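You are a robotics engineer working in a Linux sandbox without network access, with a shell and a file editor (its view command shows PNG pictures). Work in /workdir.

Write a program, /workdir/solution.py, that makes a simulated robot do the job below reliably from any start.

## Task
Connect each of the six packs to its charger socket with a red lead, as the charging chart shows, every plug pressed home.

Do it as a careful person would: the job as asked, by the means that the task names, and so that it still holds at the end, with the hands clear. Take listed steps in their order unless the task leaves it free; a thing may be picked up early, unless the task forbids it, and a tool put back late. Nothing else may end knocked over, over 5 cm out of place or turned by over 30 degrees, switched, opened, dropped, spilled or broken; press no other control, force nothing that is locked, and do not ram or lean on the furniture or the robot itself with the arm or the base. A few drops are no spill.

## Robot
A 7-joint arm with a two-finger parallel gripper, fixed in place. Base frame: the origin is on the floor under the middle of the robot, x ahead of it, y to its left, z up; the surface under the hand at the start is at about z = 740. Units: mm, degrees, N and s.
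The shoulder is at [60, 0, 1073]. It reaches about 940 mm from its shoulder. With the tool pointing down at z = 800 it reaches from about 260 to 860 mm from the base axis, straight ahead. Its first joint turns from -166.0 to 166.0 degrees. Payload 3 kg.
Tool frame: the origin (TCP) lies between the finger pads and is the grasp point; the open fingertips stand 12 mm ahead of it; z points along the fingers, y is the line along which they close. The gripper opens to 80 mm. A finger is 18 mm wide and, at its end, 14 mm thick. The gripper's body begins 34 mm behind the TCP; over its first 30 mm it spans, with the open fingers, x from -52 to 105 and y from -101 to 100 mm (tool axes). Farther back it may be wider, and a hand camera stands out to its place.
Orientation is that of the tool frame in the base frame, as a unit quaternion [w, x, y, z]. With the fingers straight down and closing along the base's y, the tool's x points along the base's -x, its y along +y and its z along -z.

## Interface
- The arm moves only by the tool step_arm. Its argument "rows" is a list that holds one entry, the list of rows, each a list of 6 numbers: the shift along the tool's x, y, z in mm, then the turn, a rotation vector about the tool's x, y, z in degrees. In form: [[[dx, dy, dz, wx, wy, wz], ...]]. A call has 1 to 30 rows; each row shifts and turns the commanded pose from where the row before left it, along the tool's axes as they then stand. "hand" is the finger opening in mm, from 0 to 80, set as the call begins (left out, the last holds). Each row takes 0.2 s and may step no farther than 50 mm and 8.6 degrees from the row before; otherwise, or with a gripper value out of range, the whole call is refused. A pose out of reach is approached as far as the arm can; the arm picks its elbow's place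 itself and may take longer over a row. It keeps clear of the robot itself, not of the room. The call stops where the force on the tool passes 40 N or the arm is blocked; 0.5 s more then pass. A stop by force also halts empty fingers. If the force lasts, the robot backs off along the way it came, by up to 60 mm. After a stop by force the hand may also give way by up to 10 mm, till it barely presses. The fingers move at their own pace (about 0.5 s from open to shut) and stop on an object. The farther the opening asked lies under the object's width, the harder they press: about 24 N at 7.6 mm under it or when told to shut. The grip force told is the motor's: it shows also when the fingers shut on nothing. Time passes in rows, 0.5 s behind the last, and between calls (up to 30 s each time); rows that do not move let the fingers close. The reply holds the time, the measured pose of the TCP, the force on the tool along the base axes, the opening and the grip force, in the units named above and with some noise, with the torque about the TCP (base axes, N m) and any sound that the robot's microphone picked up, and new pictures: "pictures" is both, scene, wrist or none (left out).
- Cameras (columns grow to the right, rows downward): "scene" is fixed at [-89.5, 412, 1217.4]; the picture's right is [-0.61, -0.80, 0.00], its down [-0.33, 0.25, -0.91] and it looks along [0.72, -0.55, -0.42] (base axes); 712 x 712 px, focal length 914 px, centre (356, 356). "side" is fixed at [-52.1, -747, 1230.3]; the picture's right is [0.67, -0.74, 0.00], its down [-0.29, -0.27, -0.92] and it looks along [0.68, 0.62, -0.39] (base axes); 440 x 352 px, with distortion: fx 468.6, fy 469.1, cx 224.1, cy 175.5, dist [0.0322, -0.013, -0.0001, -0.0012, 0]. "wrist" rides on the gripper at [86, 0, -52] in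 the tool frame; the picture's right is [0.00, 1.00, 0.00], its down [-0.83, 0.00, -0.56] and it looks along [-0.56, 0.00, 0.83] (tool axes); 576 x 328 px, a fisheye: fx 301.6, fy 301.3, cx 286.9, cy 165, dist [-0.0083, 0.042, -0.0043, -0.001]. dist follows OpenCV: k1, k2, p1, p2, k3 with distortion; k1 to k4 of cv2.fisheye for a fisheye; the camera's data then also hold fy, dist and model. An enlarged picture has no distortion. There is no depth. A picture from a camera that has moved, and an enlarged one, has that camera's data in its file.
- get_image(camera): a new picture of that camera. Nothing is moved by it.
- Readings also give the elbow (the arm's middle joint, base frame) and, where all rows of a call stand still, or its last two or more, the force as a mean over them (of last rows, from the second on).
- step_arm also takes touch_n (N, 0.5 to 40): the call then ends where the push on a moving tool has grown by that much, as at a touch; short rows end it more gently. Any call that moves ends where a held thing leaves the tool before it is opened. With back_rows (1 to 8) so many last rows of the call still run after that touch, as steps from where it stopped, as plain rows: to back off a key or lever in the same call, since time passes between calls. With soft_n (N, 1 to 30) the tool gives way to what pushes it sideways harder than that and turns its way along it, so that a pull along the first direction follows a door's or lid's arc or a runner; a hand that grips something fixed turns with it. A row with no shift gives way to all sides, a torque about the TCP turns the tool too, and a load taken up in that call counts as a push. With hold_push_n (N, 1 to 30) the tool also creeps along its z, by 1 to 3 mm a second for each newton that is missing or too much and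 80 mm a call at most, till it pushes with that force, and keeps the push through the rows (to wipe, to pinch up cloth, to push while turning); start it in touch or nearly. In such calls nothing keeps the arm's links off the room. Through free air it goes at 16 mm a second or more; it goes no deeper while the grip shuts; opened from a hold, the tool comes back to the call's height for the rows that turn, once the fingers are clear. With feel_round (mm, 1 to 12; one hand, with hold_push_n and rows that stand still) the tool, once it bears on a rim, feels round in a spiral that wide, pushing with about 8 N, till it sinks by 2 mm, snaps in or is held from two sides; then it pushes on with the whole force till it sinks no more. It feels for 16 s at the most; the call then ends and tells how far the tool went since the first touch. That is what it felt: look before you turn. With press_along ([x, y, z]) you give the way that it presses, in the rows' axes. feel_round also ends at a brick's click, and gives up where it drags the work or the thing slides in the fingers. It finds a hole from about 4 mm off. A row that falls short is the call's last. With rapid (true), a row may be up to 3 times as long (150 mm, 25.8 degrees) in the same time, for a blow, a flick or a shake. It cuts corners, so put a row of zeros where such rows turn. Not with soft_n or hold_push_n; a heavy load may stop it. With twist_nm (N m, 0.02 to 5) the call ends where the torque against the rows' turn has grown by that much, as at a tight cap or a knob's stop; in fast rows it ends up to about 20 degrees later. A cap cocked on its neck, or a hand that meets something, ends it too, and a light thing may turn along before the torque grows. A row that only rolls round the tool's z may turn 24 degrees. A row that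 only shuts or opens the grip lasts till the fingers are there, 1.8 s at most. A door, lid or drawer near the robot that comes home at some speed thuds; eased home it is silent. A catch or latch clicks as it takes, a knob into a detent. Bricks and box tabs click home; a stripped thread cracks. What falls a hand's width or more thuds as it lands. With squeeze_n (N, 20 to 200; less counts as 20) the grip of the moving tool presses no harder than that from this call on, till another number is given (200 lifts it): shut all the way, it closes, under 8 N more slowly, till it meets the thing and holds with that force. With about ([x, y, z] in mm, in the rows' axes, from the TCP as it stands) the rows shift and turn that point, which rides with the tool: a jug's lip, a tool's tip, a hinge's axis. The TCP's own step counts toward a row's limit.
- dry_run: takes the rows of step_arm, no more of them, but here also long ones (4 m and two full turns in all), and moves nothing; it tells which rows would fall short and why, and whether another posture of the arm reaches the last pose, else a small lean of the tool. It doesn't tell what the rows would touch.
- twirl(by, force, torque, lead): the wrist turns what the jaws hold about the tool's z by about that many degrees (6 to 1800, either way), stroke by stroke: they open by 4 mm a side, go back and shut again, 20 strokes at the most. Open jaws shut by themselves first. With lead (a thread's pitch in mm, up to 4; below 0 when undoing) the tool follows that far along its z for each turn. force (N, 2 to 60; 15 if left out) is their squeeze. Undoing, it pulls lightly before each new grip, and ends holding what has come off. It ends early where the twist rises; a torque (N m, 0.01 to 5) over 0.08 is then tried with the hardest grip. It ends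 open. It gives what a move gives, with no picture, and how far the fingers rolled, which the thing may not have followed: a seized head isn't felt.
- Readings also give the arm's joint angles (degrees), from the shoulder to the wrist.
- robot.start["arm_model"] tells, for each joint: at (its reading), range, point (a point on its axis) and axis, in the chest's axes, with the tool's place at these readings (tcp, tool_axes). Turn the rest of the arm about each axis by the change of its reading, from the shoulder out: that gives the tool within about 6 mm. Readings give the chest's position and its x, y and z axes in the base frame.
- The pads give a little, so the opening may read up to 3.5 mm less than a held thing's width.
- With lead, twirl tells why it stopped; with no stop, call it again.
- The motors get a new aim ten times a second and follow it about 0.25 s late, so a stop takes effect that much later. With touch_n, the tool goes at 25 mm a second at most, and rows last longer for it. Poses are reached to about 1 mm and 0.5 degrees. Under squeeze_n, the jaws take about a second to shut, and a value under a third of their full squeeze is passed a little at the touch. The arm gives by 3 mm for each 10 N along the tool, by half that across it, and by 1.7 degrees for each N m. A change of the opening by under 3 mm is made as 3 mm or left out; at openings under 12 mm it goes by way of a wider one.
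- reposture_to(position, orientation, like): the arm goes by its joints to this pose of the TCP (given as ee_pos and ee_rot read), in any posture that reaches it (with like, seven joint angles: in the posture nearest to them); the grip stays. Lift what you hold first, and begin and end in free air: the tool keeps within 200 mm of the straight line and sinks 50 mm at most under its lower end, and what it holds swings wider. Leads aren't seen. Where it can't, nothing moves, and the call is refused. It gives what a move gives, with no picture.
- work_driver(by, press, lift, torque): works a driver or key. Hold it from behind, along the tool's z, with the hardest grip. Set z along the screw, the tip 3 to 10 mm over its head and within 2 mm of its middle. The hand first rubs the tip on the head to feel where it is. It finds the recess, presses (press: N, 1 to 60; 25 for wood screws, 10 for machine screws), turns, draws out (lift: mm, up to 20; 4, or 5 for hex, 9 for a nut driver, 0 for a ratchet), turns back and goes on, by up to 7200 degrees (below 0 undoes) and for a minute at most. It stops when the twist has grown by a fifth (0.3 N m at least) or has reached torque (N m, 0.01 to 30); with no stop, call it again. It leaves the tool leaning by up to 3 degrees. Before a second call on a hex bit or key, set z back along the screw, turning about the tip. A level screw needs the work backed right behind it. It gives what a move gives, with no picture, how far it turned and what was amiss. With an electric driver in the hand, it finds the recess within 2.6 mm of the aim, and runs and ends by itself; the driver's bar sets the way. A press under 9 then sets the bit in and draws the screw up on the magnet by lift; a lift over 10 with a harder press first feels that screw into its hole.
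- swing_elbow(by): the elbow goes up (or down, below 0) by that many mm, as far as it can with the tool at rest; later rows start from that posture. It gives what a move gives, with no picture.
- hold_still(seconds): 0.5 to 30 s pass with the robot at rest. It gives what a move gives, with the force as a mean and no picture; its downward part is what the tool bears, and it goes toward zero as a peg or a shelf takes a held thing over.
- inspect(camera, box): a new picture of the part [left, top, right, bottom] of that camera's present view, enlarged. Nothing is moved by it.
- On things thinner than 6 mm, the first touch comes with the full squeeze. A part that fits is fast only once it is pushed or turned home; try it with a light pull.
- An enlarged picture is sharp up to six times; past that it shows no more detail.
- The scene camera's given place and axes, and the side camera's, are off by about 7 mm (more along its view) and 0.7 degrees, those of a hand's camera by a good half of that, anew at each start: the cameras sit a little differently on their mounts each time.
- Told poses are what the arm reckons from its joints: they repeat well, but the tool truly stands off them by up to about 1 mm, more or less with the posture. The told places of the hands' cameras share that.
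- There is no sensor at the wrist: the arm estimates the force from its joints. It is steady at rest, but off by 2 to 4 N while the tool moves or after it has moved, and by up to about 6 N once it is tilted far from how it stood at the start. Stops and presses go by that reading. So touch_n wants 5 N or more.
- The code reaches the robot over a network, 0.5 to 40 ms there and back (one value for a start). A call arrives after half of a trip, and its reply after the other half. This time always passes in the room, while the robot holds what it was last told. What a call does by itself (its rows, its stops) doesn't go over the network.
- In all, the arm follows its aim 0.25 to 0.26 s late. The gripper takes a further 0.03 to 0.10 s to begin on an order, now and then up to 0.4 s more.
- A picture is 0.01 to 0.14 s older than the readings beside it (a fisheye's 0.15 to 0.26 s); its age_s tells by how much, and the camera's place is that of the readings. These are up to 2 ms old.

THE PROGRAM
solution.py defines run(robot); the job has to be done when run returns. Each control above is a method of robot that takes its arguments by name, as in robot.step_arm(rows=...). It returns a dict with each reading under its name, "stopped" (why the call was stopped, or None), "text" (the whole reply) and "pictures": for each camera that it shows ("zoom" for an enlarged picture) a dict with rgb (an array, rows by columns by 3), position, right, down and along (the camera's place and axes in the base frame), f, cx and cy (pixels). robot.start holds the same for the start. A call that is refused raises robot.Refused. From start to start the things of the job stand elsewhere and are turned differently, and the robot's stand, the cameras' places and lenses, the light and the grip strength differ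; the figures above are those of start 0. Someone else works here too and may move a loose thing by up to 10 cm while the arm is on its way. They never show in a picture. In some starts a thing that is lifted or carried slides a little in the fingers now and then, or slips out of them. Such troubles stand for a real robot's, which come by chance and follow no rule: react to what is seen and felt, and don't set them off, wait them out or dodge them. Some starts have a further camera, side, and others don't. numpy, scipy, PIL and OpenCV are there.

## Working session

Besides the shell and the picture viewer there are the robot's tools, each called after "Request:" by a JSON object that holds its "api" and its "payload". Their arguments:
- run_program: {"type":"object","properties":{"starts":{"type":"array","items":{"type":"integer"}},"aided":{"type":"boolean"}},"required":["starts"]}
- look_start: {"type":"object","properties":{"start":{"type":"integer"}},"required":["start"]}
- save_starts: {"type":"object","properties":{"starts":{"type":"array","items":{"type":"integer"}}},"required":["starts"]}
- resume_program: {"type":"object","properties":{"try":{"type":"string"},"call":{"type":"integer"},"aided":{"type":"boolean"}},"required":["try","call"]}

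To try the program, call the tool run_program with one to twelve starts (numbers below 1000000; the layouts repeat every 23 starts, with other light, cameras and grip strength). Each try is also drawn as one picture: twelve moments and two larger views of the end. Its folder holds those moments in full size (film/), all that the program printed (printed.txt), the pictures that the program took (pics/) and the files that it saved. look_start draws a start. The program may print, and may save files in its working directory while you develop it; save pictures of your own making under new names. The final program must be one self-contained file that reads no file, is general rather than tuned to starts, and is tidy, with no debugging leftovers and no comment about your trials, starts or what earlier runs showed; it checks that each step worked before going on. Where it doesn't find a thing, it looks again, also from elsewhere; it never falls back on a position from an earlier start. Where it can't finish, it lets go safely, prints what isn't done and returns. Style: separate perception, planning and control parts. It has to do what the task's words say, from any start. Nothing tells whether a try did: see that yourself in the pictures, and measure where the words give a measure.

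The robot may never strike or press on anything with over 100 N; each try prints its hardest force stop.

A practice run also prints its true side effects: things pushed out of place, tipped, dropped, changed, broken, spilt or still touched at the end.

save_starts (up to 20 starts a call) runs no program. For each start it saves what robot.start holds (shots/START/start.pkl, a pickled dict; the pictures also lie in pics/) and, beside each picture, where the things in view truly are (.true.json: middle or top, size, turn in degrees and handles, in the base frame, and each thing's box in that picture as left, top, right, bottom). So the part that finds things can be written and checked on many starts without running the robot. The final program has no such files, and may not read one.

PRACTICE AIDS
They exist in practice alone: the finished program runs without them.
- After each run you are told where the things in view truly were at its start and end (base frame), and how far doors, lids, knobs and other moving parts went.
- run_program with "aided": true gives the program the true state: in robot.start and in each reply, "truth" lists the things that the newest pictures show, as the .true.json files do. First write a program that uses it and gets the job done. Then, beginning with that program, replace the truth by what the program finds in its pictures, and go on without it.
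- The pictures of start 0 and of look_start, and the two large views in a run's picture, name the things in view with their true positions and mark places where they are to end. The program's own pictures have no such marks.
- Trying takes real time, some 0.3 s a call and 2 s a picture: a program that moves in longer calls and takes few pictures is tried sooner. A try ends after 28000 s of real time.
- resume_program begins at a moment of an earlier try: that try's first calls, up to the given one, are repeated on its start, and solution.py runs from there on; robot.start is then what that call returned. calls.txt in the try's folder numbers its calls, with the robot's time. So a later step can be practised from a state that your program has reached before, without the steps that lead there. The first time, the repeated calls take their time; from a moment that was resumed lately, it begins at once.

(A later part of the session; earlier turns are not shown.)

View /tmp/endA.png

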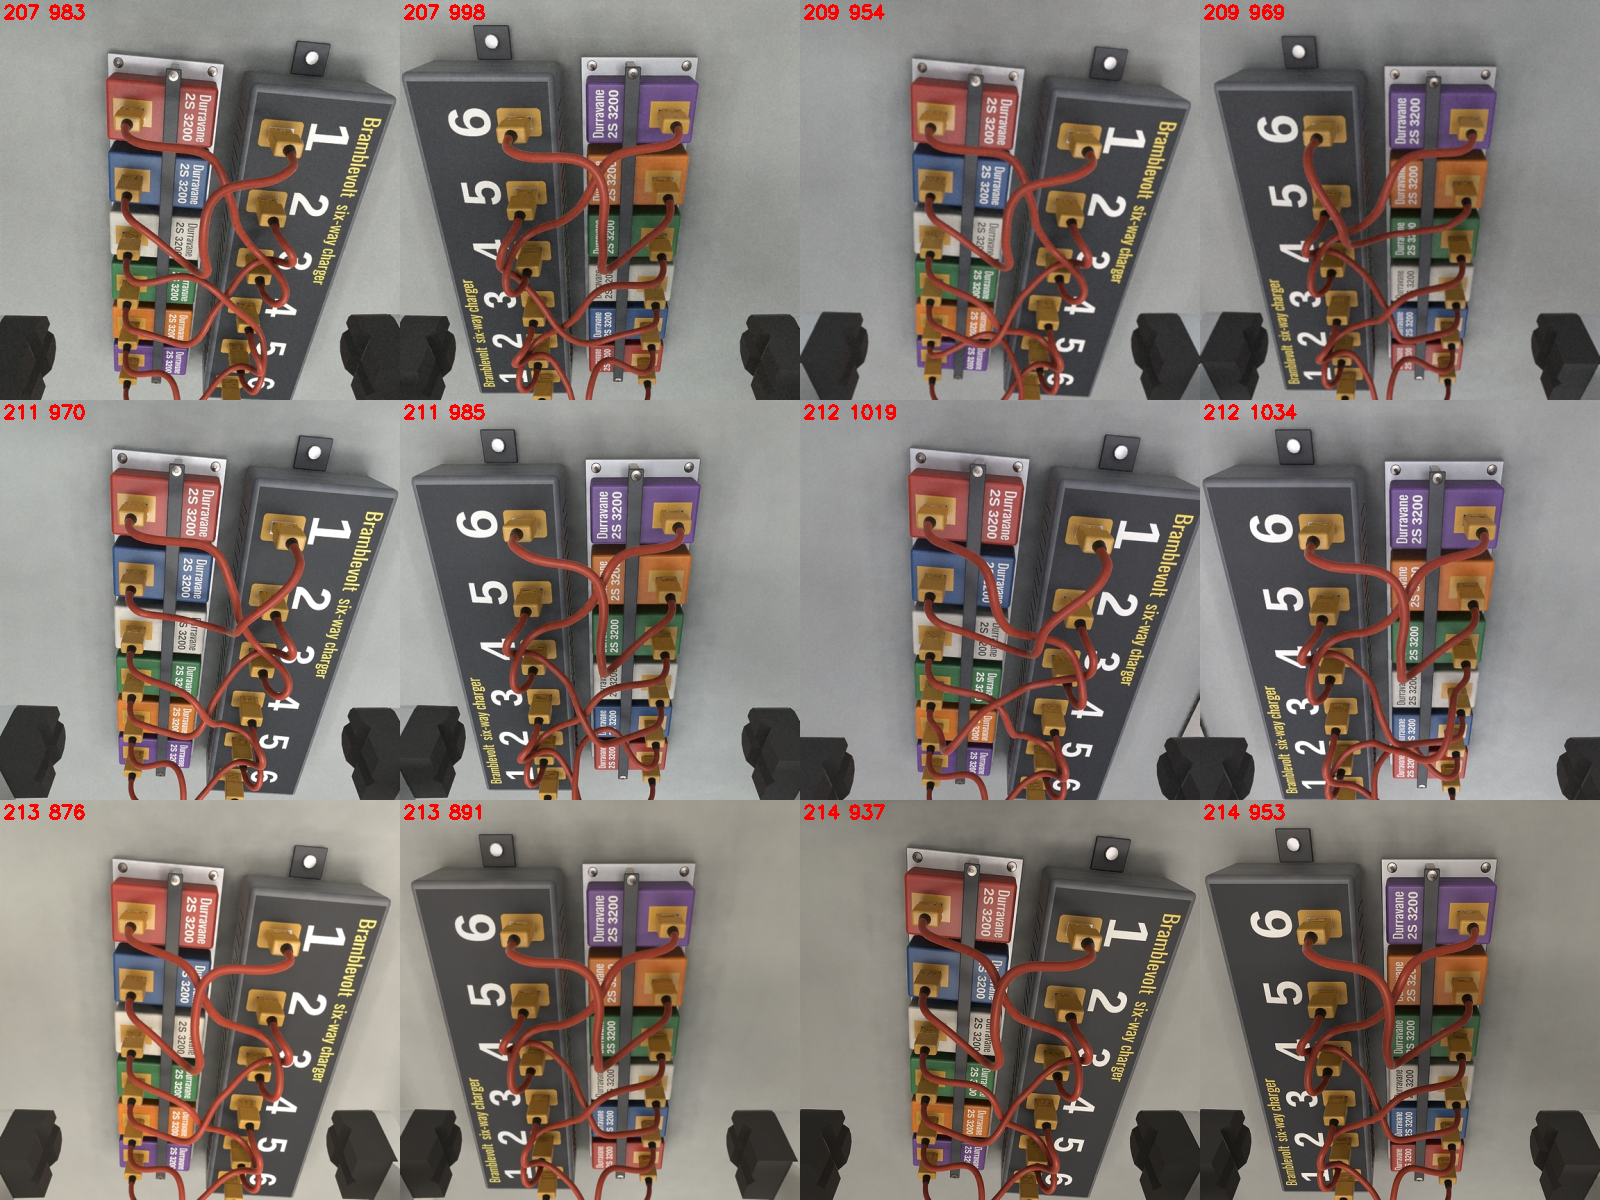

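View /tmp/endB.png

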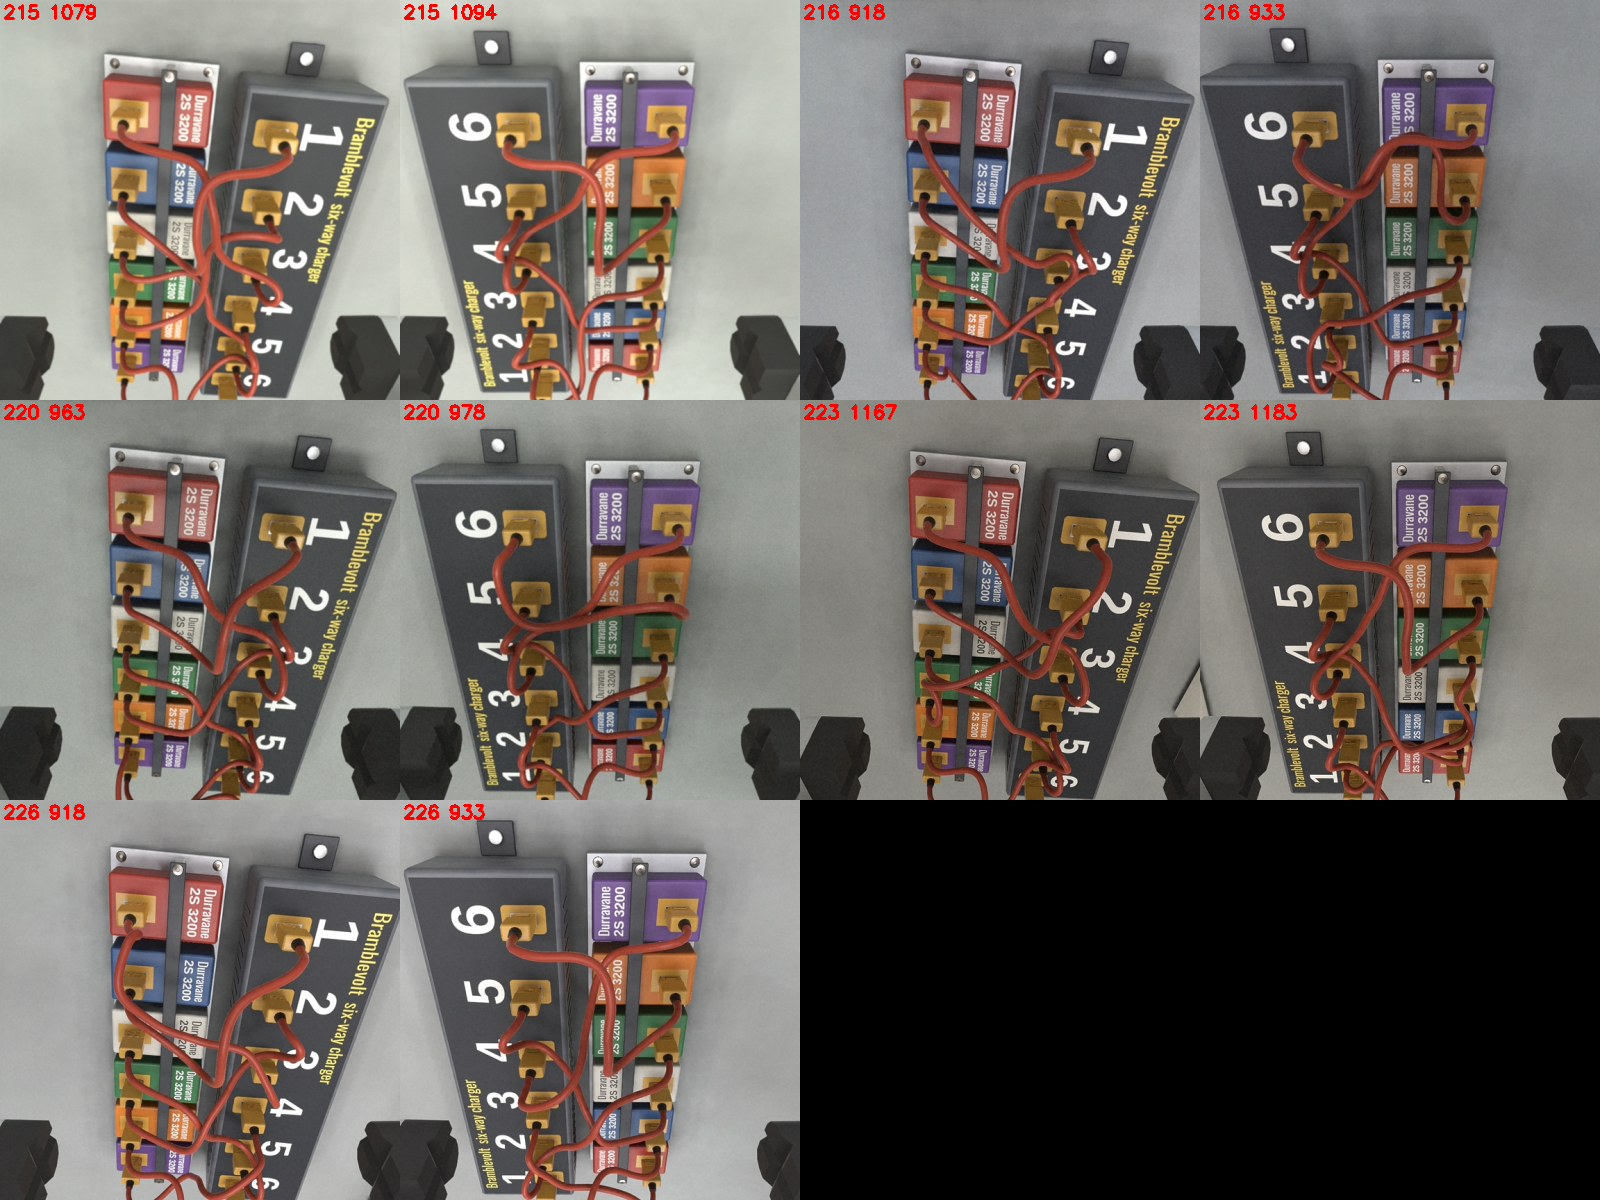

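```bash
cd /workdir; ls runs | sed 's/.*start//' | sort -n | uniq | tr '\n' ' '; echo; ls shots | sort -n | tr '\n' ' '
```

```text
0 1 2 3 4 5 6 7 8 9 10 11 12 13 14 15 16 17 18 19 20 21 22 23 24 33 36 39 47 56 59 62 69 71 73 74 75 76 77 80 81 84 86 87 93 95 101 102 105 106 108 111 112 113 114 115 117 118 119 120 121 122 123 124 125 126 128 129 130 131 134 139 141 148 149 150 152 153 155 156 158 159 160 162 164 168 181 207 209 211 212 213 214 215 216 218 220 223 226 
0 1 2 3 4 5 6 7 8 9 10 11 12 13 14 15 16 17 18 19 20 21 22 
```

Request:
{"api": "run_program", "payload": {"starts": [231,233,240,242,244,245,247,248,250,251,252,264], "aided": false}}

```text
start 231: the program ran to its end; ended at 1308 s after 899 calls; force stops 3, the hardest at 40 N; side effects: none; picture: runs/062_start231/film.png
truly, at the start (base frame, mm): charging lead middle [560.0, 74.0, 748.0]; yellow plug middle [661.0, 59.0, 745.0], turned -98.0 degrees; yellow plug middle [457.0, 88.0, 745.0], turned -98.0 degrees; charging lead middle [622.0, 97.0, 743.0]; yellow plug middle [725.0, 107.0, 745.0], turned -85.0 degrees; yellow plug middle [520.0, 88.0, 745.0], turned -85.0 degrees; charging lead middle [629.0, 33.0, 757.0]; yellow plug middle [736.0, 63.0, 745.0], turned -83.0 degrees; yellow plug middle [531.0, 39.0, 745.0], turned -83.0 degrees; charging lead middle [551.0, -383.0, 751.0]; yellow plug middle [653.0, -364.0, 745.0], turned -99.0 degrees; yellow plug middle [438.0, -370.0, 747.0], turned -85.0 degrees; charging lead middle [616.0, -383.0, 743.0]; yellow plug middle [718.0, -392.0, 745.0], turned -95.0 degrees; yellow plug middle [513.0, -370.0, 745.0], turned -98.0 degrees; charging lead middle [574.0, -443.0, 743.0]
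truly, at the end (base frame, mm): charging lead middle [582.0, -164.0, 827.0]; yellow plug middle [616.0, -218.0, 802.0], turned -180.0 degrees; yellow plug middle [519.0, -118.0, 784.0], turned 1.0 degrees; charging lead middle [581.0, -62.0, 832.0]; yellow plug middle [617.0, -118.0, 802.0], turned -179.0 degrees; yellow plug middle [519.0, -18.0, 784.0], turned 1.0 degrees; charging lead middle [579.0, -69.0, 836.0]; yellow plug middle [617.0, -18.0, 802.0], turned -1.0 degrees; yellow plug middle [519.0, -68.0, 784.0], turned 0.0 degrees; charging lead middle [578.0, -132.0, 826.0]; yellow plug middle [519.0, -168.0, 784.0], turned 0.0 degrees; yellow plug middle [617.0, -68.0, 802.0], turned -180.0 degrees; charging lead middle [581.0, -227.0, 832.0]; yellow plug middle [519.0, -268.0, 784.0], turned 0.0 degrees; yellow plug middle [616.0, -168.0, 802.0], turned 180.0 degrees; charging lead middle [567.0, -234.0, 842.0]
Pack 1 from the left, charger socket 3: connected.
Pack 2 from the left, charger socket 1: connected.
Pack 3 from the left, charger socket 5: connected.
Pack 4 from the left, charger socket 2: connected.
Pack 5 from the left, charger socket 6: connected.
Pack 6 from the left, charger socket 4: connected.

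start 233: the program ran to its end; ended at 1337 s after 907 calls; force stops 1, the hardest at 40 N; side effects: none; picture: runs/062_start233/film.png
truly, at the start (base frame, mm): charging lead middle [692.0, 113.0, 743.0]; yellow plug middle [581.0, 140.0, 745.0], turned -120.0 degrees; charging lead middle [669.0, 202.0, 743.0]; yellow plug middle [772.0, 202.0, 745.0], turned -90.0 degrees; yellow plug middle [566.0, 202.0, 745.0], turned -90.0 degrees; charging lead middle [713.0, 289.0, 743.0]; yellow plug middle [815.0, 301.0, 745.0], turned -84.0 degrees; yellow plug middle [610.0, 278.0, 745.0], turned -84.0 degrees; charging lead middle [598.0, -237.0, 746.0]; yellow plug middle [696.0, -254.0, 745.0], turned -105.0 degrees; yellow plug middle [496.0, -201.0, 745.0], turned -105.0 degrees; charging lead middle [658.0, -258.0, 743.0]; yellow plug middle [761.0, -268.0, 745.0], turned -96.0 degrees; yellow plug middle [556.0, -248.0, 745.0], turned -96.0 degrees; charging lead middle [689.0, -319.0, 743.0]; yellow plug middle [792.0, -321.0, 745.0], turned -91.0 degrees
truly, at the end (base frame, mm): charging lead middle [643.0, 35.0, 831.0]; yellow plug middle [569.0, 32.0, 784.0], turned -180.0 degrees; yellow plug middle [667.0, 82.0, 802.0], turned -180.0 degrees; charging lead middle [634.0, -60.0, 826.0]; yellow plug middle [667.0, -118.0, 802.0], turned -180.0 degrees; yellow plug middle [569.0, -18.0, 784.0], turned 1.0 degrees; charging lead middle [633.0, 42.0, 829.0]; yellow plug middle [667.0, -17.0, 802.0], turned -179.0 degrees; yellow plug middle [569.0, 82.0, 784.0], turned 0.0 degrees; charging lead middle [632.0, -23.0, 825.0]; yellow plug middle [667.0, 32.0, 802.0], turned -1.0 degrees; yellow plug middle [569.0, -68.0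, 784.0], turned 180.0 degrees; charging lead middle [630.0, -127.0, 834.0]; yellow plug middle [569.0, -168.0, 784.0], turned -1.0 degrees; yellow plug middle [666.0, -68.0, 802.0], turned -179.0 degrees; charging lead middle [617.0, -134.0, 844.0]
Pack 1 from the left, charger socket 3: connected.
Pack 2 from the left, charger socket 1: connected.
Pack 3 from the left, charger socket 5: connected.
Pack 4 from the left, charger socket 2: connected.
Pack 5 from the left, charger socket 6: connected.
Pack 6 from the left, charger socket 4: connected.

start 240: the program ran to its end; ended at 1372 s after 956 calls; force stops 0; side effects: none; picture: runs/062_start240/film.png
truly, at the start (base frame, mm): charging lead middle [380.0, 454.0, 746.0]; yellow plug middle [457.0, 522.0, 745.0], turned -48.0 degrees; yellow plug middle [304.0, 384.0, 745.0], turned -48.0 degrees; charging lead middle [457.0, 507.0, 750.0]; yellow plug middle [537.0, 565.0, 745.0], turned -46.0 degrees; yellow plug middle [388.0, 423.0, 745.0], turned -46.0 degrees; charging lead middle [338.0, 563.0, 743.0]; yellow plug middle [392.0, 651.0, 745.0], turned -31.0 degrees; yellow plug middle [285.0, 475.0, 745.0], turned -31.0 degrees; charging lead middle [738.0, 259.0, 744.0]; yellow plug middle [820.0, 328.0, 745.0], turned -49.0 degrees; yellow plug middle [664.0, 194.0, 745.0], turned -49.0 degrees; charging lead middle [743.0, 197.0, 743.0]; yellow plug middle [819.0, 266.0, 745.0], turned -47.0 degrees; yellow plug middle [667.0, 127.0, 745.0], turned -47.0 degrees; charging lead middle [687.0, 111.0, 747.0]
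truly, at the end (base frame, mm): charging lead middle [562.0, 335.0, 825.0]; yellow plug middle [625.0, 318.0, 802.0], turned -134.0 degrees; yellow plug middle [486.0, 319.0, 784.0], turned 46.0 degrees; charging lead middle [475.0, 387.0, 833.0]; yellow plug middle [415.0, 390.0, 784.0], turned -134.0 degrees; yellow plug middle [554.0, 388.0, 802.0], turned 44.0 degrees; charging lead middle [463.0, 404.0, 845.0]; yellow plug middle [485.0, 459.0, 802.0], turned 45.0 degrees; yellow plug middle [451.0, 354.0, 784.0], turned 45.0 degrees; charging lead middle [606.0, 286.0, 833.0]; yellow plug middle [592.0, 213.0, 784.0], turned 44.0 degrees; yellow plug middle [590.0, 353.0, 802.0], turned -135.0 degrees; charging lead middle [604.0, 269.0, 844.0]; yellow plug middle [557.0, 248.0, 784.0], turned 45.0 degrees; yellow plug middle [661.0, 282.0, 802.0], turned 45.0 degrees; charging lead middle [535.0, 359.0, 828.0]
Not yet: the arm was stopped on its way (stopped in row 4: the held thing left the tool; the commanded pose is now the measured one).
Not yet: the fingers came down on something.
Pack 1 from the left, charger socket 3: connected.
Pack 2 from the left, charger socket 1: connected.
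Pack 3 from the left, charger socket 5: connected.
Pack 4 from the left, charger socket 2: connected.
Pack 5 from the left, charger socket 6: connected.
Pack 6 from the left, charger socket 4: connected.

start 242: the program ran to its end; ended at 1259 s after 876 calls; force stops 3, the hardest at 40 N; side effects: none; picture: runs/062_start242/film.png
truly, at the start (base frame, mm): charging lead middle [671.0, 0.0, 743.0]; yellow plug middle [773.0, 8.0, 745.0], turned -86.0 degrees; yellow plug middle [568.0, -8.0, 745.0], turned -86.0 degrees; charging lead middle [665.0, 45.0, 743.0]; yellow plug middle [768.0, 43.0, 745.0], turned -91.0 degrees; yellow plug middle [562.0, 47.0, 745.0], turned -91.0 degrees; charging lead middle [636.0, 133.0, 743.0]; yellow plug middle [736.0, 108.0, 745.0], turned -104.0 degrees; yellow plug middle [536.0, 157.0, 745.0], turned -104.0 degrees; charging lead middle [603.0, -420.0, 744.0]; yellow plug middle [706.0, -408.0, 746.0], turned -84.0 degrees; yellow plug middle [501.0, -433.0, 745.0], turned -83.0 degrees; charging lead middle [673.0, -430.0, 744.0]; yellow plug middle [776.0, -431.0, 745.0], turned -90.0 degrees; yellow plug middle [569.0, -428.0, 746.0], turned -92.0 degrees; charging lead middle [604.0, -489.0, 743.0]
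truly, at the end (base frame, mm): charging lead middle [633.0, -111.0, 829.0]; yellow plug middle [569.0, -68.0, 784.0], turned -180.0 degrees; yellow plug middle [667.0, -169.0, 802.0], turned 0.0 degrees; charging lead middle [631.0, -210.0, 827.0]; yellow plug middle [666.0, -268.0, 802.0], turned -179.0 degrees; yellow plug middle [569.0, -168.0, 784.0], turned 1.0 degrees; charging lead middle [621.0, -106.0, 840.0]; yellow plug middle [569.0, -118.0, 784.0], turned 180.0 degrees; yellow plug middle [667.0, -68.0, 802.0], turned 179.0 degrees; charging lead middle [633.0, -177.0, 828.0]; yellow plug middle [569.0, -218.0, 784.0], turned -1.0 degrees; yellow plug middle [667.0, -118.0, 802.0], turned 179.0 degrees; charging lead middle [630.0, -277.0, 834.0]; yellow plug middle [570.0, -318.0, 784.0], turned -1.0 degrees; yellow plug middle [666.0, -218.0, 802.0], turned 179.0 degrees; charging lead middle [617.0, -287.0, 844.0]
Pack 1 from the left, charger socket 3: connected.
Pack 2 from the left, charger socket 1: connected.
Pack 3 from the left, charger socket 5: connected.
Pack 4 from the left, charger socket 2: connected.
Pack 5 from the left, charger socket 6: connected.
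Pack 6 from the left, charger socket 4: connected.

start 244: the program ran to its end; ended at 1284 s after 865 calls; force stops 0; side effects: none; picture: runs/062_start244/film.png
truly, at the start (base frame, mm): charging lead middle [639.0, -9.0, 745.0]; yellow plug middle [742.0, -10.0, 745.0], turned -90.0 degrees; yellow plug middle [536.0, -9.0, 745.0], turned -90.0 degrees; charging lead middle [613.0, 49.0, 743.0]; yellow plug middle [718.0, 61.0, 745.0], turned -82.0 degrees; yellow plug middle [509.0, 37.0, 745.0], turned -81.0 degrees; charging lead middle [644.0, 137.0, 743.0]; yellow plug middle [747.0, 160.0, 745.0], turned -76.0 degrees; yellow plug middle [541.0, 115.0, 745.0], turned -76.0 degrees; charging lead middle [680.0, -357.0, 746.0]; yellow plug middle [764.0, -313.0, 745.0], turned -74.0 degrees; yellow plug middle [565.0, -366.0, 745.0], turned -75.0 degrees; charging lead middle [687.0, -390.0, 743.0]; yellow plug middle [784.0, -356.0, 745.0], turned -71.0 degrees; yellow plug middle [590.0, -424.0, 745.0], turned -71.0 degrees; charging lead middle [707.0, -483.0, 743.0]
truly, at the end (base frame, mm): charging lead middle [632.0, -213.0, 828.0]; yellow plug middle [666.0, -268.0, 802.0], turned -179.0 degrees; yellow plug middle [569.0, -168.0, 784.0], turned 1.0 degrees; charging lead middle [633.0, -109.0, 829.0]; yellow plug middle [666.0, -168.0, 802.0], turned -179.0 degrees; yellow plug middle [569.0, -68.0, 784.0], turned 0.0 degrees; charging lead middle [620.0, -107.0, 841.0]; yellow plug middle [667.0, -69.0, 802.0], turned -1.0 degrees; yellow plug middle [569.0, -118.0, 784.0], turned 0.0 degrees; charging lead middle [616.0, -277.0, 842.0]; yellow plug middle [569.0, -268.0, 784.0], turned 0.0 degrees; yellow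 plug middle [666.0, -318.0, 803.0], turned 0.0 degrees; charging lead middle [634.0, -177.0, 828.0]; yellow plug middle [570.0, -218.0, 784.0], turned -1.0 degrees; yellow plug middle [666.0, -119.0, 802.0], turned 180.0 degrees; charging lead middle [630.0, -278.0, 833.0]
Pack 1 from the left, charger socket 3: connected.
Pack 2 from the left, charger socket 1: connected.
Pack 3 from the left, charger socket 5: connected.
Pack 4 from the left, charger socket 2: connected.
Pack 5 from the left, charger socket 6: connected.
Pack 6 from the left, charger socket 4: connected.

start 245: the program ran to its end; ended at 1488 s after 1015 calls; force stops 0; side effects: none; picture: runs/062_start245/film.png
truly, at the start (base frame, mm): charging lead middle [603.0, 139.0, 743.0]; yellow plug middle [699.0, 120.0, 745.0], turned -93.0 degrees; yellow plug middle [494.0, 132.0, 745.0], turned -93.0 degrees; charging lead middle [550.0, 210.0, 743.0]; yellow plug middle [651.0, 226.0, 745.0], turned -81.0 degrees; yellow plug middle [448.0, 195.0, 745.0], turned -81.0 degrees; charging lead middle [575.0, 283.0, 743.0]; yellow plug middle [678.0, 286.0, 745.0], turned -89.0 degrees; yellow plug middle [472.0, 281.0, 745.0], turned -89.0 degrees; charging lead middle [534.0, -256.0, 747.0]; yellow plug middle [635.0, -246.0, 745.0], turned -84.0 degrees; yellow plug middle [430.0, -266.0, 745.0], turned -84.0 degrees; charging lead middle [648.0, -279.0, 751.0]; yellow plug middle [751.0, -285.0, 745.0], turned -93.0 degrees; yellow plug middle [545.0, -273.0, 745.0], turned -93.0 degrees; charging lead middle [615.0, -346.0, 743.0]
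truly, at the end (base frame, mm): charging lead middle [579.0, -126.0, 827.0]; yellow plug middle [519.0, -118.0, 784.0], turned 180.0 degrees; yellow plug middle [617.0, -168.0, 802.0], turned -180.0 degrees; charging lead middle [583.0, -60.0, 826.0]; yellow plug middle [617.0, -118.0, 802.0], turned -179.0 degrees; yellow plug middle [519.0, -18.0, 784.0], turned 1.0 degrees; charging lead middle [579.0, 41.0, 835.0]; yellow plug middle [616.0, -18.0, 802.0], turned -179.0 degrees; yellow plug middle [519.0, 82.0, 784.0], turned 1.0 degrees; charging lead middle [589.0, -30.0, 828.0]; yellow plug middle [519.0, -68.0, 784.0], turned -1.0 degrees; yellow plug middle [616.0, 31.0, 802.0], turned 180.0 degrees; charging lead middle [570.0, 50.0, 844.0]; yellow plug middle [616.0, 82.0, 802.0], turned 0.0 degrees; yellow plug middle [519.0, 32.0, 784.0], turned 0.0 degrees; charging lead middle [580.0, -128.0, 834.0]
Not yet: the fingers did not shut on what they were meant to.
Not yet: the plug has slipped out of the fingers.
Pack 1 from the left, charger socket 3: connected.
Pack 2 from the left, charger socket 1: connected.
Pack 3 from the left, charger socket 5: connected, but a plug is NOT seen to be home.
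Pack 4 from the left, charger socket 2: connected.
Pack 5 from the left, charger socket 6: connected.
Pack 6 from the left, charger socket 4: connected.

start 247: the program ran to its end; ended at 1299 s after 898 calls; force stops 0; side effects: none; picture: runs/062_start247/film.png
truly, at the start (base frame, mm): charging lead middle [636.0, 88.0, 743.0]; yellow plug middle [727.0, 49.0, 745.0], turned -102.0 degrees; yellow plug middle [525.0, 93.0, 745.0], turned -102.0 degrees; charging lead middle [629.0, 122.0, 743.0]; yellow plug middle [731.0, 107.0, 745.0], turned -98.0 degrees; yellow plug middle [527.0, 136.0, 745.0], turned -98.0 degrees; charging lead middle [681.0, 205.0, 743.0]; yellow plug middle [784.0, 211.0, 745.0], turned -86.0 degrees; yellow plug middle [578.0, 198.0, 745.0], turned -86.0 degrees; charging lead middle [552.0, -324.0, 748.0]; yellow plug middle [650.0, -313.0, 745.0], turned -87.0 degrees; yellow plug middle [444.0, -325.0, 745.0], turned -87.0 degrees; charging lead middle [607.0, -332.0, 743.0]; yellow plug middle [710.0, -325.0, 745.0], turned -86.0 degrees; yellow plug middle [505.0, -340.0, 745.0], turned -86.0 degrees; charging lead middle [494.0, -357.0, 743.0]
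truly, at the end (base frame, mm): charging lead middle [569.0, -110.0, 834.0]; yellow plug middle [519.0, -69.0, 784.0], turned -179.0 degrees; yellow plug middle [617.0, -168.0, 802.0], turned -2.0 degrees; charging lead middle [581.0, -11.0, 832.0]; yellow plug middle [616.0, -68.0, 802.0], turned -179.0 degrees; yellow plug middle [519.0, 32.0, 784.0], turned 1.0 degrees; charging lead middle [569.0, -5.0, 842.0]; yellow plug middle [617.0, 32.0, 802.0], turned -1.0 degrees; yellow plug middle [519.0, -18.0, 784.0], turned -1.0 degrees; charging lead middle [577.0, -178.0, 839.0]; yellow plug middle [519.0, -218.0, 784.0], turned -1.0 degrees; yellow plug middle [616.0, -118.0, 802.0], turned 180.0 degrees; charging lead middle [567.0, -184.0, 844.0]; yellow plug middle [519.0, -168.0, 784.0], turned 0.0 degrees; yellow plug middle [617.0, -218.0, 802.0], turned 1.0 degrees; charging lead middle [581.0, -83.0, 829.0]
Pack 1 from the left, charger socket 3: connected.
Pack 2 from the left, charger socket 1: connected.
Pack 3 from the left, charger socket 5: connected.
Pack 4 from the left, charger socket 2: connected.
Pack 5 from the left, charger socket 6: connected.
Pack 6 from the left, charger socket 4: connected.

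start 248: the program ran to its end; ended at 1254 s after 877 calls; force stops 0; side effects: none; picture: runs/062_start248/film.png
truly, at the start (base frame, mm): charging lead middle [617.0, 194.0, 743.0]; yellow plug middle [719.0, 194.0, 745.0], turned -88.0 degrees; yellow plug middle [513.0, 189.0, 745.0], turned -88.0 degrees; charging lead middle [617.0, 235.0, 743.0]; yellow plug middle [720.0, 232.0, 745.0], turned -92.0 degrees; yellow plug middle [514.0, 238.0, 745.0], turned -92.0 degrees; charging lead middle [609.0, 323.0, 743.0]; yellow plug middle [709.0, 348.0, 745.0], turned -76.0 degrees; yellow plug middle [509.0, 298.0, 745.0], turned -76.0 degrees; charging lead middle [587.0, -194.0, 747.0]; yellow plug middle [685.0, -182.0, 745.0], turned -90.0 degrees; yellow plug middle [479.0, -181.0, 745.0], turned -90.0 degrees; charging lead middle [642.0, -219.0, 743.0]; yellow plug middle [744.0, -203.0, 745.0], turned -81.0 degrees; yellow plug middle [538.0, -230.0, 745.0], turned -86.0 degrees; charging lead middle [570.0, -286.0, 743.0]
truly, at the end (base frame, mm): charging lead middle [578.0, 94.0, 838.0]; yellow plug middle [519.0, 132.0, 784.0], turned -179.0 degrees; yellow plug middle [616.0, 32.0, 802.0], turned 0.0 degrees; charging lead middle [583.0, -8.0, 828.0]; yellow plug middle [617.0, -67.0, 802.0], turned -179.0 degrees; yellow plug middle [519.0, 32.0, 784.0], turned 1.0 degrees; charging lead middle [568.0, 98.0, 844.0]; yellow plug middle [617.0, 132.0, 802.0], turned 0.0 degrees; yellow plug middle [519.0, 82.0, 784.0], turned 0.0 degrees; charging lead middle [577.0, 25.0, 816.0]; yellow plug middle [519.0, -18.0, 784.0], turned 0.0 degrees; yellow plug middle [617.0, 82.0, 802.0], turned -180.0 degrees; charging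 lead middle [569.0, -82.0, 843.0]; yellow plug middle [519.0, -68.0, 784.0], turned 0.0 degrees; yellow plug middle [617.0, -118.0, 802.0], turned 1.0 degrees; charging lead middle [579.0, -77.0, 834.0]
Pack 1 from the left, charger socket 3: connected.
Pack 2 from the left, charger socket 1: connected.
Pack 3 from the left, charger socket 5: connected.
Pack 4 from the left, charger socket 2: connected.
Pack 5 from the left, charger socket 6: connected.
Pack 6 from the left, charger socket 4: connected.

start 250: the program ran to its end; ended at 3156 s after 2222 calls; force stops 0; side effects: none; picture: runs/062_start250/film.png
truly, at the start (base frame, mm): charging lead middle [703.0, 227.0, 743.0]; yellow plug middle [802.0, 255.0, 745.0], turned -74.0 degrees; yellow plug middle [604.0, 198.0, 745.0], turned -74.0 degrees; charging lead middle [569.0, 234.0, 743.0]; yellow plug middle [665.0, 270.0, 745.0], turned -70.0 degrees; yellow plug middle [472.0, 198.0, 745.0], turned -70.0 degrees; charging lead middle [626.0, 335.0, 743.0]; yellow plug middle [725.0, 365.0, 745.0], turned -73.0 degrees; yellow plug middle [528.0, 306.0, 745.0], turned -73.0 degrees; charging lead middle [637.0, -166.0, 743.0]; yellow plug middle [730.0, -129.0, 745.0], turned -76.0 degrees; yellow plug middle [530.0, -179.0, 745.0], turned -76.0 degrees; charging lead middle [608.0, -223.0, 743.0]; yellow plug middle [710.0, -215.0, 745.0], turned -85.0 degrees; yellow plug middle [505.0, -231.0, 745.0], turned -85.0 degrees; charging lead middle [625.0, -307.0, 743.0]
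truly, at the end (base frame, mm): charging lead middle [573.0, 99.0, 838.0]; yellow plug middle [617.0, 132.0, 802.0], turned 179.0 degrees; yellow plug middle [519.0, 82.0, 784.0], turned -1.0 degrees; charging lead middle [581.0, -12.0, 824.0]; yellow plug middle [616.0, -68.0, 802.0], turned -179.0 degrees; yellow plug middle [519.0, 32.0, 784.0], turned 1.0 degrees; charging lead middle [581.0, 92.0, 829.0]; yellow plug middle [617.0, 32.0, 802.0], turned -179.0 degrees; yellow plug middle [519.0, 132.0, 784.0], turned 1.0 degrees; charging lead middle [472.0, -118.0, 763.0]; yellow plug middle [564.0, -138.0, 783.0], turned -71.0 degrees; yellow plug middle [445.0, -56.0, 749.0], turned -163.0 degrees; charging lead middle [586.0, 24.0, 824.0]; yellow plug middle [519.0, -18.0, 784.0], turned 0.0 degrees; yellow plug middle [617.0, 82.0, 802.0], turned 180.0 degrees; charging lead middle [555.0, -69.0, 831.0]
Not yet: the plug has slipped out of the fingers.
Not yet: a place that has to be looked at is out of reach.
Not yet: the fingers did not shut on what they were meant to.
Not yet: the fingers did not shut on what they were meant to.
Not yet: no lead could be laid out.
Not yet: a place that has to be looked at is out of reach.
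Not yet: a place that has to be looked at is out of reach.
Not yet: the fingers did not shut on what they were meant to.
Not yet: the fingers did not shut on what they were meant to.
Not yet: the fingers did not shut on what they were meant to.
Not yet: the fingers did not shut on what they were meant to.
Not yet: a place that has to be looked at is out of reach.
Not yet: the arm was stopped on its way (stopped in row 2: the held thing left the tool; the commanded pose is now the measured one).
Pack 1 from the left, charger socket 3: connected.
Pack 2 from the left, charger socket 1: connected.
Pack 3 from the left, charger socket 5: connected.
Pack 4 from the left, charger socket 2: connected.
Pack 5 from the left, charger socket 6: NOT connected.
Pack 6 from the left, charger socket 4: connected.

start 251: the program ran to its end; ended at 1222 s after 843 calls; force stops 2, the hardest at 40 N; side effects: none; picture: runs/062_start251/film.png
truly, at the start (base frame, mm): charging lead middle [635.0, 82.0, 743.0]; yellow plug middle [730.0, 55.0, 745.0], turned -97.0 degrees; yellow plug middle [526.0, 81.0, 745.0], turned -97.0 degrees; charging lead middle [611.0, 154.0, 743.0]; yellow plug middle [714.0, 148.0, 745.0], turned -93.0 degrees; yellow plug middle [508.0, 159.0, 745.0], turned -93.0 degrees; charging lead middle [521.0, 198.0, 746.0]; yellow plug middle [624.0, 210.0, 745.0], turned -84.0 degrees; yellow plug middle [419.0, 188.0, 745.0], turned -84.0 degrees; charging lead middle [569.0, -287.0, 746.0]; yellow plug middle [674.0, -288.0, 745.0], turned -92.0 degrees; yellow plug middle [464.0, -287.0, 745.0], turned -92.0 degrees; charging lead middle [615.0, -325.0, 746.0]; yellow plug middle [718.0, -331.0, 746.0], turned -93.0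 degrees; yellow plug middle [512.0, -320.0, 745.0], turned -92.0 degrees; charging lead middle [624.0, -398.0, 743.0]
truly, at the end (base frame, mm): charging lead middle [579.0, -11.0, 827.0]; yellow plug middle [519.0, -18.0, 784.0], turned 180.0 degrees; yellow plug middle [617.0, 32.0, 802.0], turned -180.0 degrees; charging lead middle [579.0, -9.0, 836.0]; yellow plug middle [616.0, -68.0, 802.0], turned -180.0 degrees; yellow plug middle [519.0, 32.0, 784.0], turned 1.0 degrees; charging lead middle [585.0, -109.0, 825.0]; yellow plug middle [616.0, -168.0, 802.0], turned -180.0 degrees; yellow plug middle [519.0, -68.0, 784.0], turned 1.0 degrees; charging lead middle [582.0, -77.0, 825.0]; yellow plug middle [616.0, -19.0, 802.0], turned -1.0 degrees; yellow plug middle [519.0, -118.0, 784.0], turned 179.0 degrees; charging lead middle [581.0, -177.0, 832.0]; yellow plug middle [519.0, -218.0, 784.0], turned -1.0 degrees; yellow plug middle [616.0, -118.0, 802.0], turned -180.0 degrees; charging lead middle [567.0, -185.0, 844.0]
Pack 1 from the left, charger socket 3: connected.
Pack 2 from the left, charger socket 1: connected.
Pack 3 from the left, charger socket 5: connected.
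Pack 4 from the left, charger socket 2: connected.
Pack 5 from the left, charger socket 6: connected.
Pack 6 from the left, charger socket 4: connected.

start 252: the program ran to its end; ended at 1240 s after 864 calls; force stops 2, the hardest at 40 N; side effects: none; picture: runs/062_start252/film.png
truly, at the start (base frame, mm): charging lead middle [660.0, -5.0, 743.0]; yellow plug middle [760.0, -10.0, 745.0], turned -89.0 degrees; yellow plug middle [554.0, -15.0, 745.0], turned -89.0 degrees; charging lead middle [670.0, 48.0, 743.0]; yellow plug middle [773.0, 52.0, 745.0], turned -88.0 degrees; yellow plug middle [567.0, 45.0, 745.0], turned -88.0 degrees; charging lead middle [694.0, 135.0, 743.0]; yellow plug middle [797.0, 135.0, 745.0], turned -90.0 degrees; yellow plug middle [591.0, 136.0, 745.0], turned -90.0 degrees; charging lead middle [606.0, -394.0, 745.0]; yellow plug middle [705.0, -402.0, 745.0], turned -91.0 degrees; yellow plug middle [504.0, -375.0, 745.0], turned -102.0 degrees; charging lead middle [634.0, -441.0, 745.0]; yellow plug middle [737.0, -435.0, 746.0], turned -87.0 degrees; yellow plug middle [530.0, -448.0, 745.0], turned -88.0 degrees; charging lead middle [687.0, -462.0, 745.0]
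truly, at the end (base frame, mm): charging lead middle [638.0, -205.0, 830.0]; yellow plug middle [569.0, -168.0, 784.0], turned -179.0 degrees; yellow plug middle [667.0, -267.0, 802.0], turned 0.0 degrees; charging lead middle [633.0, -109.0, 829.0]; yellow plug middle [667.0, -168.0, 802.0], turned 180.0 degrees; yellow plug middle [569.0, -68.0, 784.0], turned 0.0 degrees; charging lead middle [619.0, -289.0, 840.0]; yellow plug middle [569.0, -268.0, 784.0], turned 0.0 degrees; yellow plug middle [666.0, -318.0, 802.0], turned 1.0 degrees; charging lead middle [632.0, -177.0, 827.0]; yellow plug middle [667.0, -118.0, 802.0], turned -1.0 degrees; yellow plug middle [569.0, -218.0, 784.0], turned 179.0 degrees; charging lead middle [631.0, -277.0, 832.0]; yellow plug middle [569.0, -318.0, 784.0], turned -1.0 degrees; yellow plug middle [666.0, -218.0, 802.0], turned 180.0 degrees; charging lead middle [622.0, -105.0, 842.0]
Pack 1 from the left, charger socket 3: connected.
Pack 2 from the left, charger socket 1: connected.
Pack 3 from the left, charger socket 5: connected.
Pack 4 from the left, charger socket 2: connected.
Pack 5 from the left, charger socket 6: connected.
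Pack 6 from the left, charger socket 4: connected.

start 264: the program ran to its end; ended at 2844 s after 2038 calls; force stops 1, the hardest at 40 N; side effects: none; picture: runs/062_start264/film.png
truly, at the start (base frame, mm): charging lead middle [698.0, 170.0, 746.0]; yellow plug middle [786.0, 124.0, 745.0], turned -107.0 degrees; yellow plug middle [589.0, 185.0, 745.0], turned -107.0 degrees; charging lead middle [603.0, 273.0, 743.0]; yellow plug middle [706.0, 284.0, 745.0], turned -84.0 degrees; yellow plug middle [501.0, 262.0, 745.0], turned -84.0 degrees; charging lead middle [707.0, 336.0, 743.0]; yellow plug middle [809.0, 345.0, 745.0], turned -85.0 degrees; yellow plug middle [604.0, 328.0, 745.0], turned -85.0 degrees; charging lead middle [603.0, -201.0, 744.0]; yellow plug middle [706.0, -188.0, 746.0], turned -83.0 degrees; yellow plug middle [500.0, -213.0, 745.0], turned -84.0 degrees; charging lead middle [663.0, -227.0, 744.0]; yellow plug middle [766.0, -232.0, 745.0], turned -92.0 degrees; yellow plug middle [559.0, -217.0, 746.0], turned -97.0 degrees; charging lead middle [638.0, -289.0, 743.0]
truly, at the end (base frame, mm): charging lead middle [622.0, -69.0, 828.0]; yellow plug middle [570.0, -69.0, 784.0], turned -180.0 degrees; yellow plug middle [667.0, -118.0, 802.0], turned 0.0 degrees; charging lead middle [627.0, -20.0, 825.0]; yellow plug middle [666.0, -68.0, 802.0], turned -179.0 degrees; yellow plug middle [569.0, 31.0, 784.0], turned 1.0 degrees; charging lead middle [618.0, 98.0, 844.0]; yellow plug middle [667.0, 132.0, 802.0], turned 0.0 degrees; yellow plug middle [569.0, 82.0, 784.0], turned 0.0 degrees; charging lead middle [583.0, -105.0, 811.0]; yellow plug middle [587.0, -158.0, 756.0], turned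 -123.0 degrees; yellow plug middle [647.0, -36.0, 811.0], turned 132.0 degrees; charging lead middle [615.0, 89.0, 822.0]; yellow plug middle [570.0, 131.0, 784.0], turned 2.0 degrees; yellow plug middle [666.0, 32.0, 802.0], turned -180.0 degrees; charging lead middle [627.0, -78.0, 835.0]
Not yet: the fingers did not shut on what they were meant to.
Not yet: the fingers did not shut on what they were meant to.
Not yet: the fingers did not shut on what they were meant to.
Not yet: the hand has no room at the free end of a lead.
Not yet: the hand has no room at the free end of a lead.
Not yet: the hand has no room at the free end of a lead.
Not yet: the hand has no room at the free end of a lead.
Not yet: the fingers did not shut on what they were meant to.
Not yet: the fingers did not shut on what they were meant to.
Not yet: the hand has no room at the free end of a lead.
Not yet: the hand has no room at the free end of a lead.
Not yet: the hand has no room at the free end of a lead.
Not yet: the hand has no room at the free end of a lead.
Not yet: the hand has no room at the free end of a lead.
Not yet: the fingers did not shut on what they were meant to.
Not yet: the plug in the hand is not seen clearly.
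Not yet: the plug has slipped out of the fingers.
Not yet: the fingers did not shut on what they were meant to.
Not yet: the plug has slipped out of the fingers.
Not yet: no loose lead is found.
Not yet: no loose lead is found.
Pack 1 from the left, charger socket 3: connected.
Pack 2 from the left, charger socket 1: connected.
Pack 3 from the left, charger socket 5: connected, but a plug is NOT seen to be home.
Pack 4 from the left, charger socket 2: NOT connected.
Pack 5 from the left, charger socket 6: connected.
Pack 6 from the left, charger socket 4: connected.
```

```bash
cd /workdir; wc -l src/*.py; ls dev; cat dev/build.sh dev/log.sh dev/none.py
```

```text
  163 src/a_head.py
   98 src/b_view.py
  117 src/c_station.py
  327 src/d_plugs.py
   50 src/e_chart.py
  174 src/f_cables.py
  450 src/g_plan.py
  132 src/h_arm.py
  438 src/i_skills.py
  146 src/j_job.py
 2095 total
ba0.py
ba1.py
ba2.py
base.py
build.sh
crowd.py
e.py
front.py
heldcheck.py
holds.py
hook.py
lib.py
log.sh
mont.py
none.py
pulls.py
seats.py
show.py
show2.py
t_a.py
t_b.py
t_common.py
t_one.py
t_survey.py
t_two.py
#!/bin/bash
# build.sh test.py  -> dev build; build.sh -> final
cd /workdir
if [ -z "$1" ]; then cat src/*.py > solution.py; else cat src/*.py dev/hook.py "$@" > solution.py; fi
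python3 -m py_compile solution.py
#!/bin/bash
# log.sh run [from_s [to_s]] : compact dbg log
grep -v -e "end off" -e pressed -e CAL -e '^Not yet' -e '^Pack ' /workdir/runs/$1/dbg.txt | awk -v a=${2:-0} -v b=${3:-99999} '{if ($1 ~ /^[0-9]+s$/) t=$1+0} t>=a && t<=b' | sed -e 's/  */ /g' -e 's/ err\[[^]]*\]//' -e 's/ tilt[0-9]*//' -e 's/\([0-9]\)\.[0-9]*\([] ]\)/\1\2/g' -e 's/\[ /[/g' -e 's/ \]/]/g' -e "s/ \['snap'\]//" -e 's/ [pc][1-6]:[-0-9.]*\/[0-3]\b//g' -e 's/ dz.*//' -e 's/TROUBLE in /!/' -e 's/\(!\S* .\{22\}\).*/\1/' -e 's/STOP \(.\{48\}\)[^[]*/STOP \1/' | cut -c1-150 | awk '/ held/{printf "%s", " d" $(NF-1) ($NF=="T"?"T":""); next} /peck/{printf "%s", ($2=="True"?" pk":" px"); next} /PACK|CHARGER| pick|!/{printf "%s", " | " $0; next} {printf "\n%s", $0}'; echo
```

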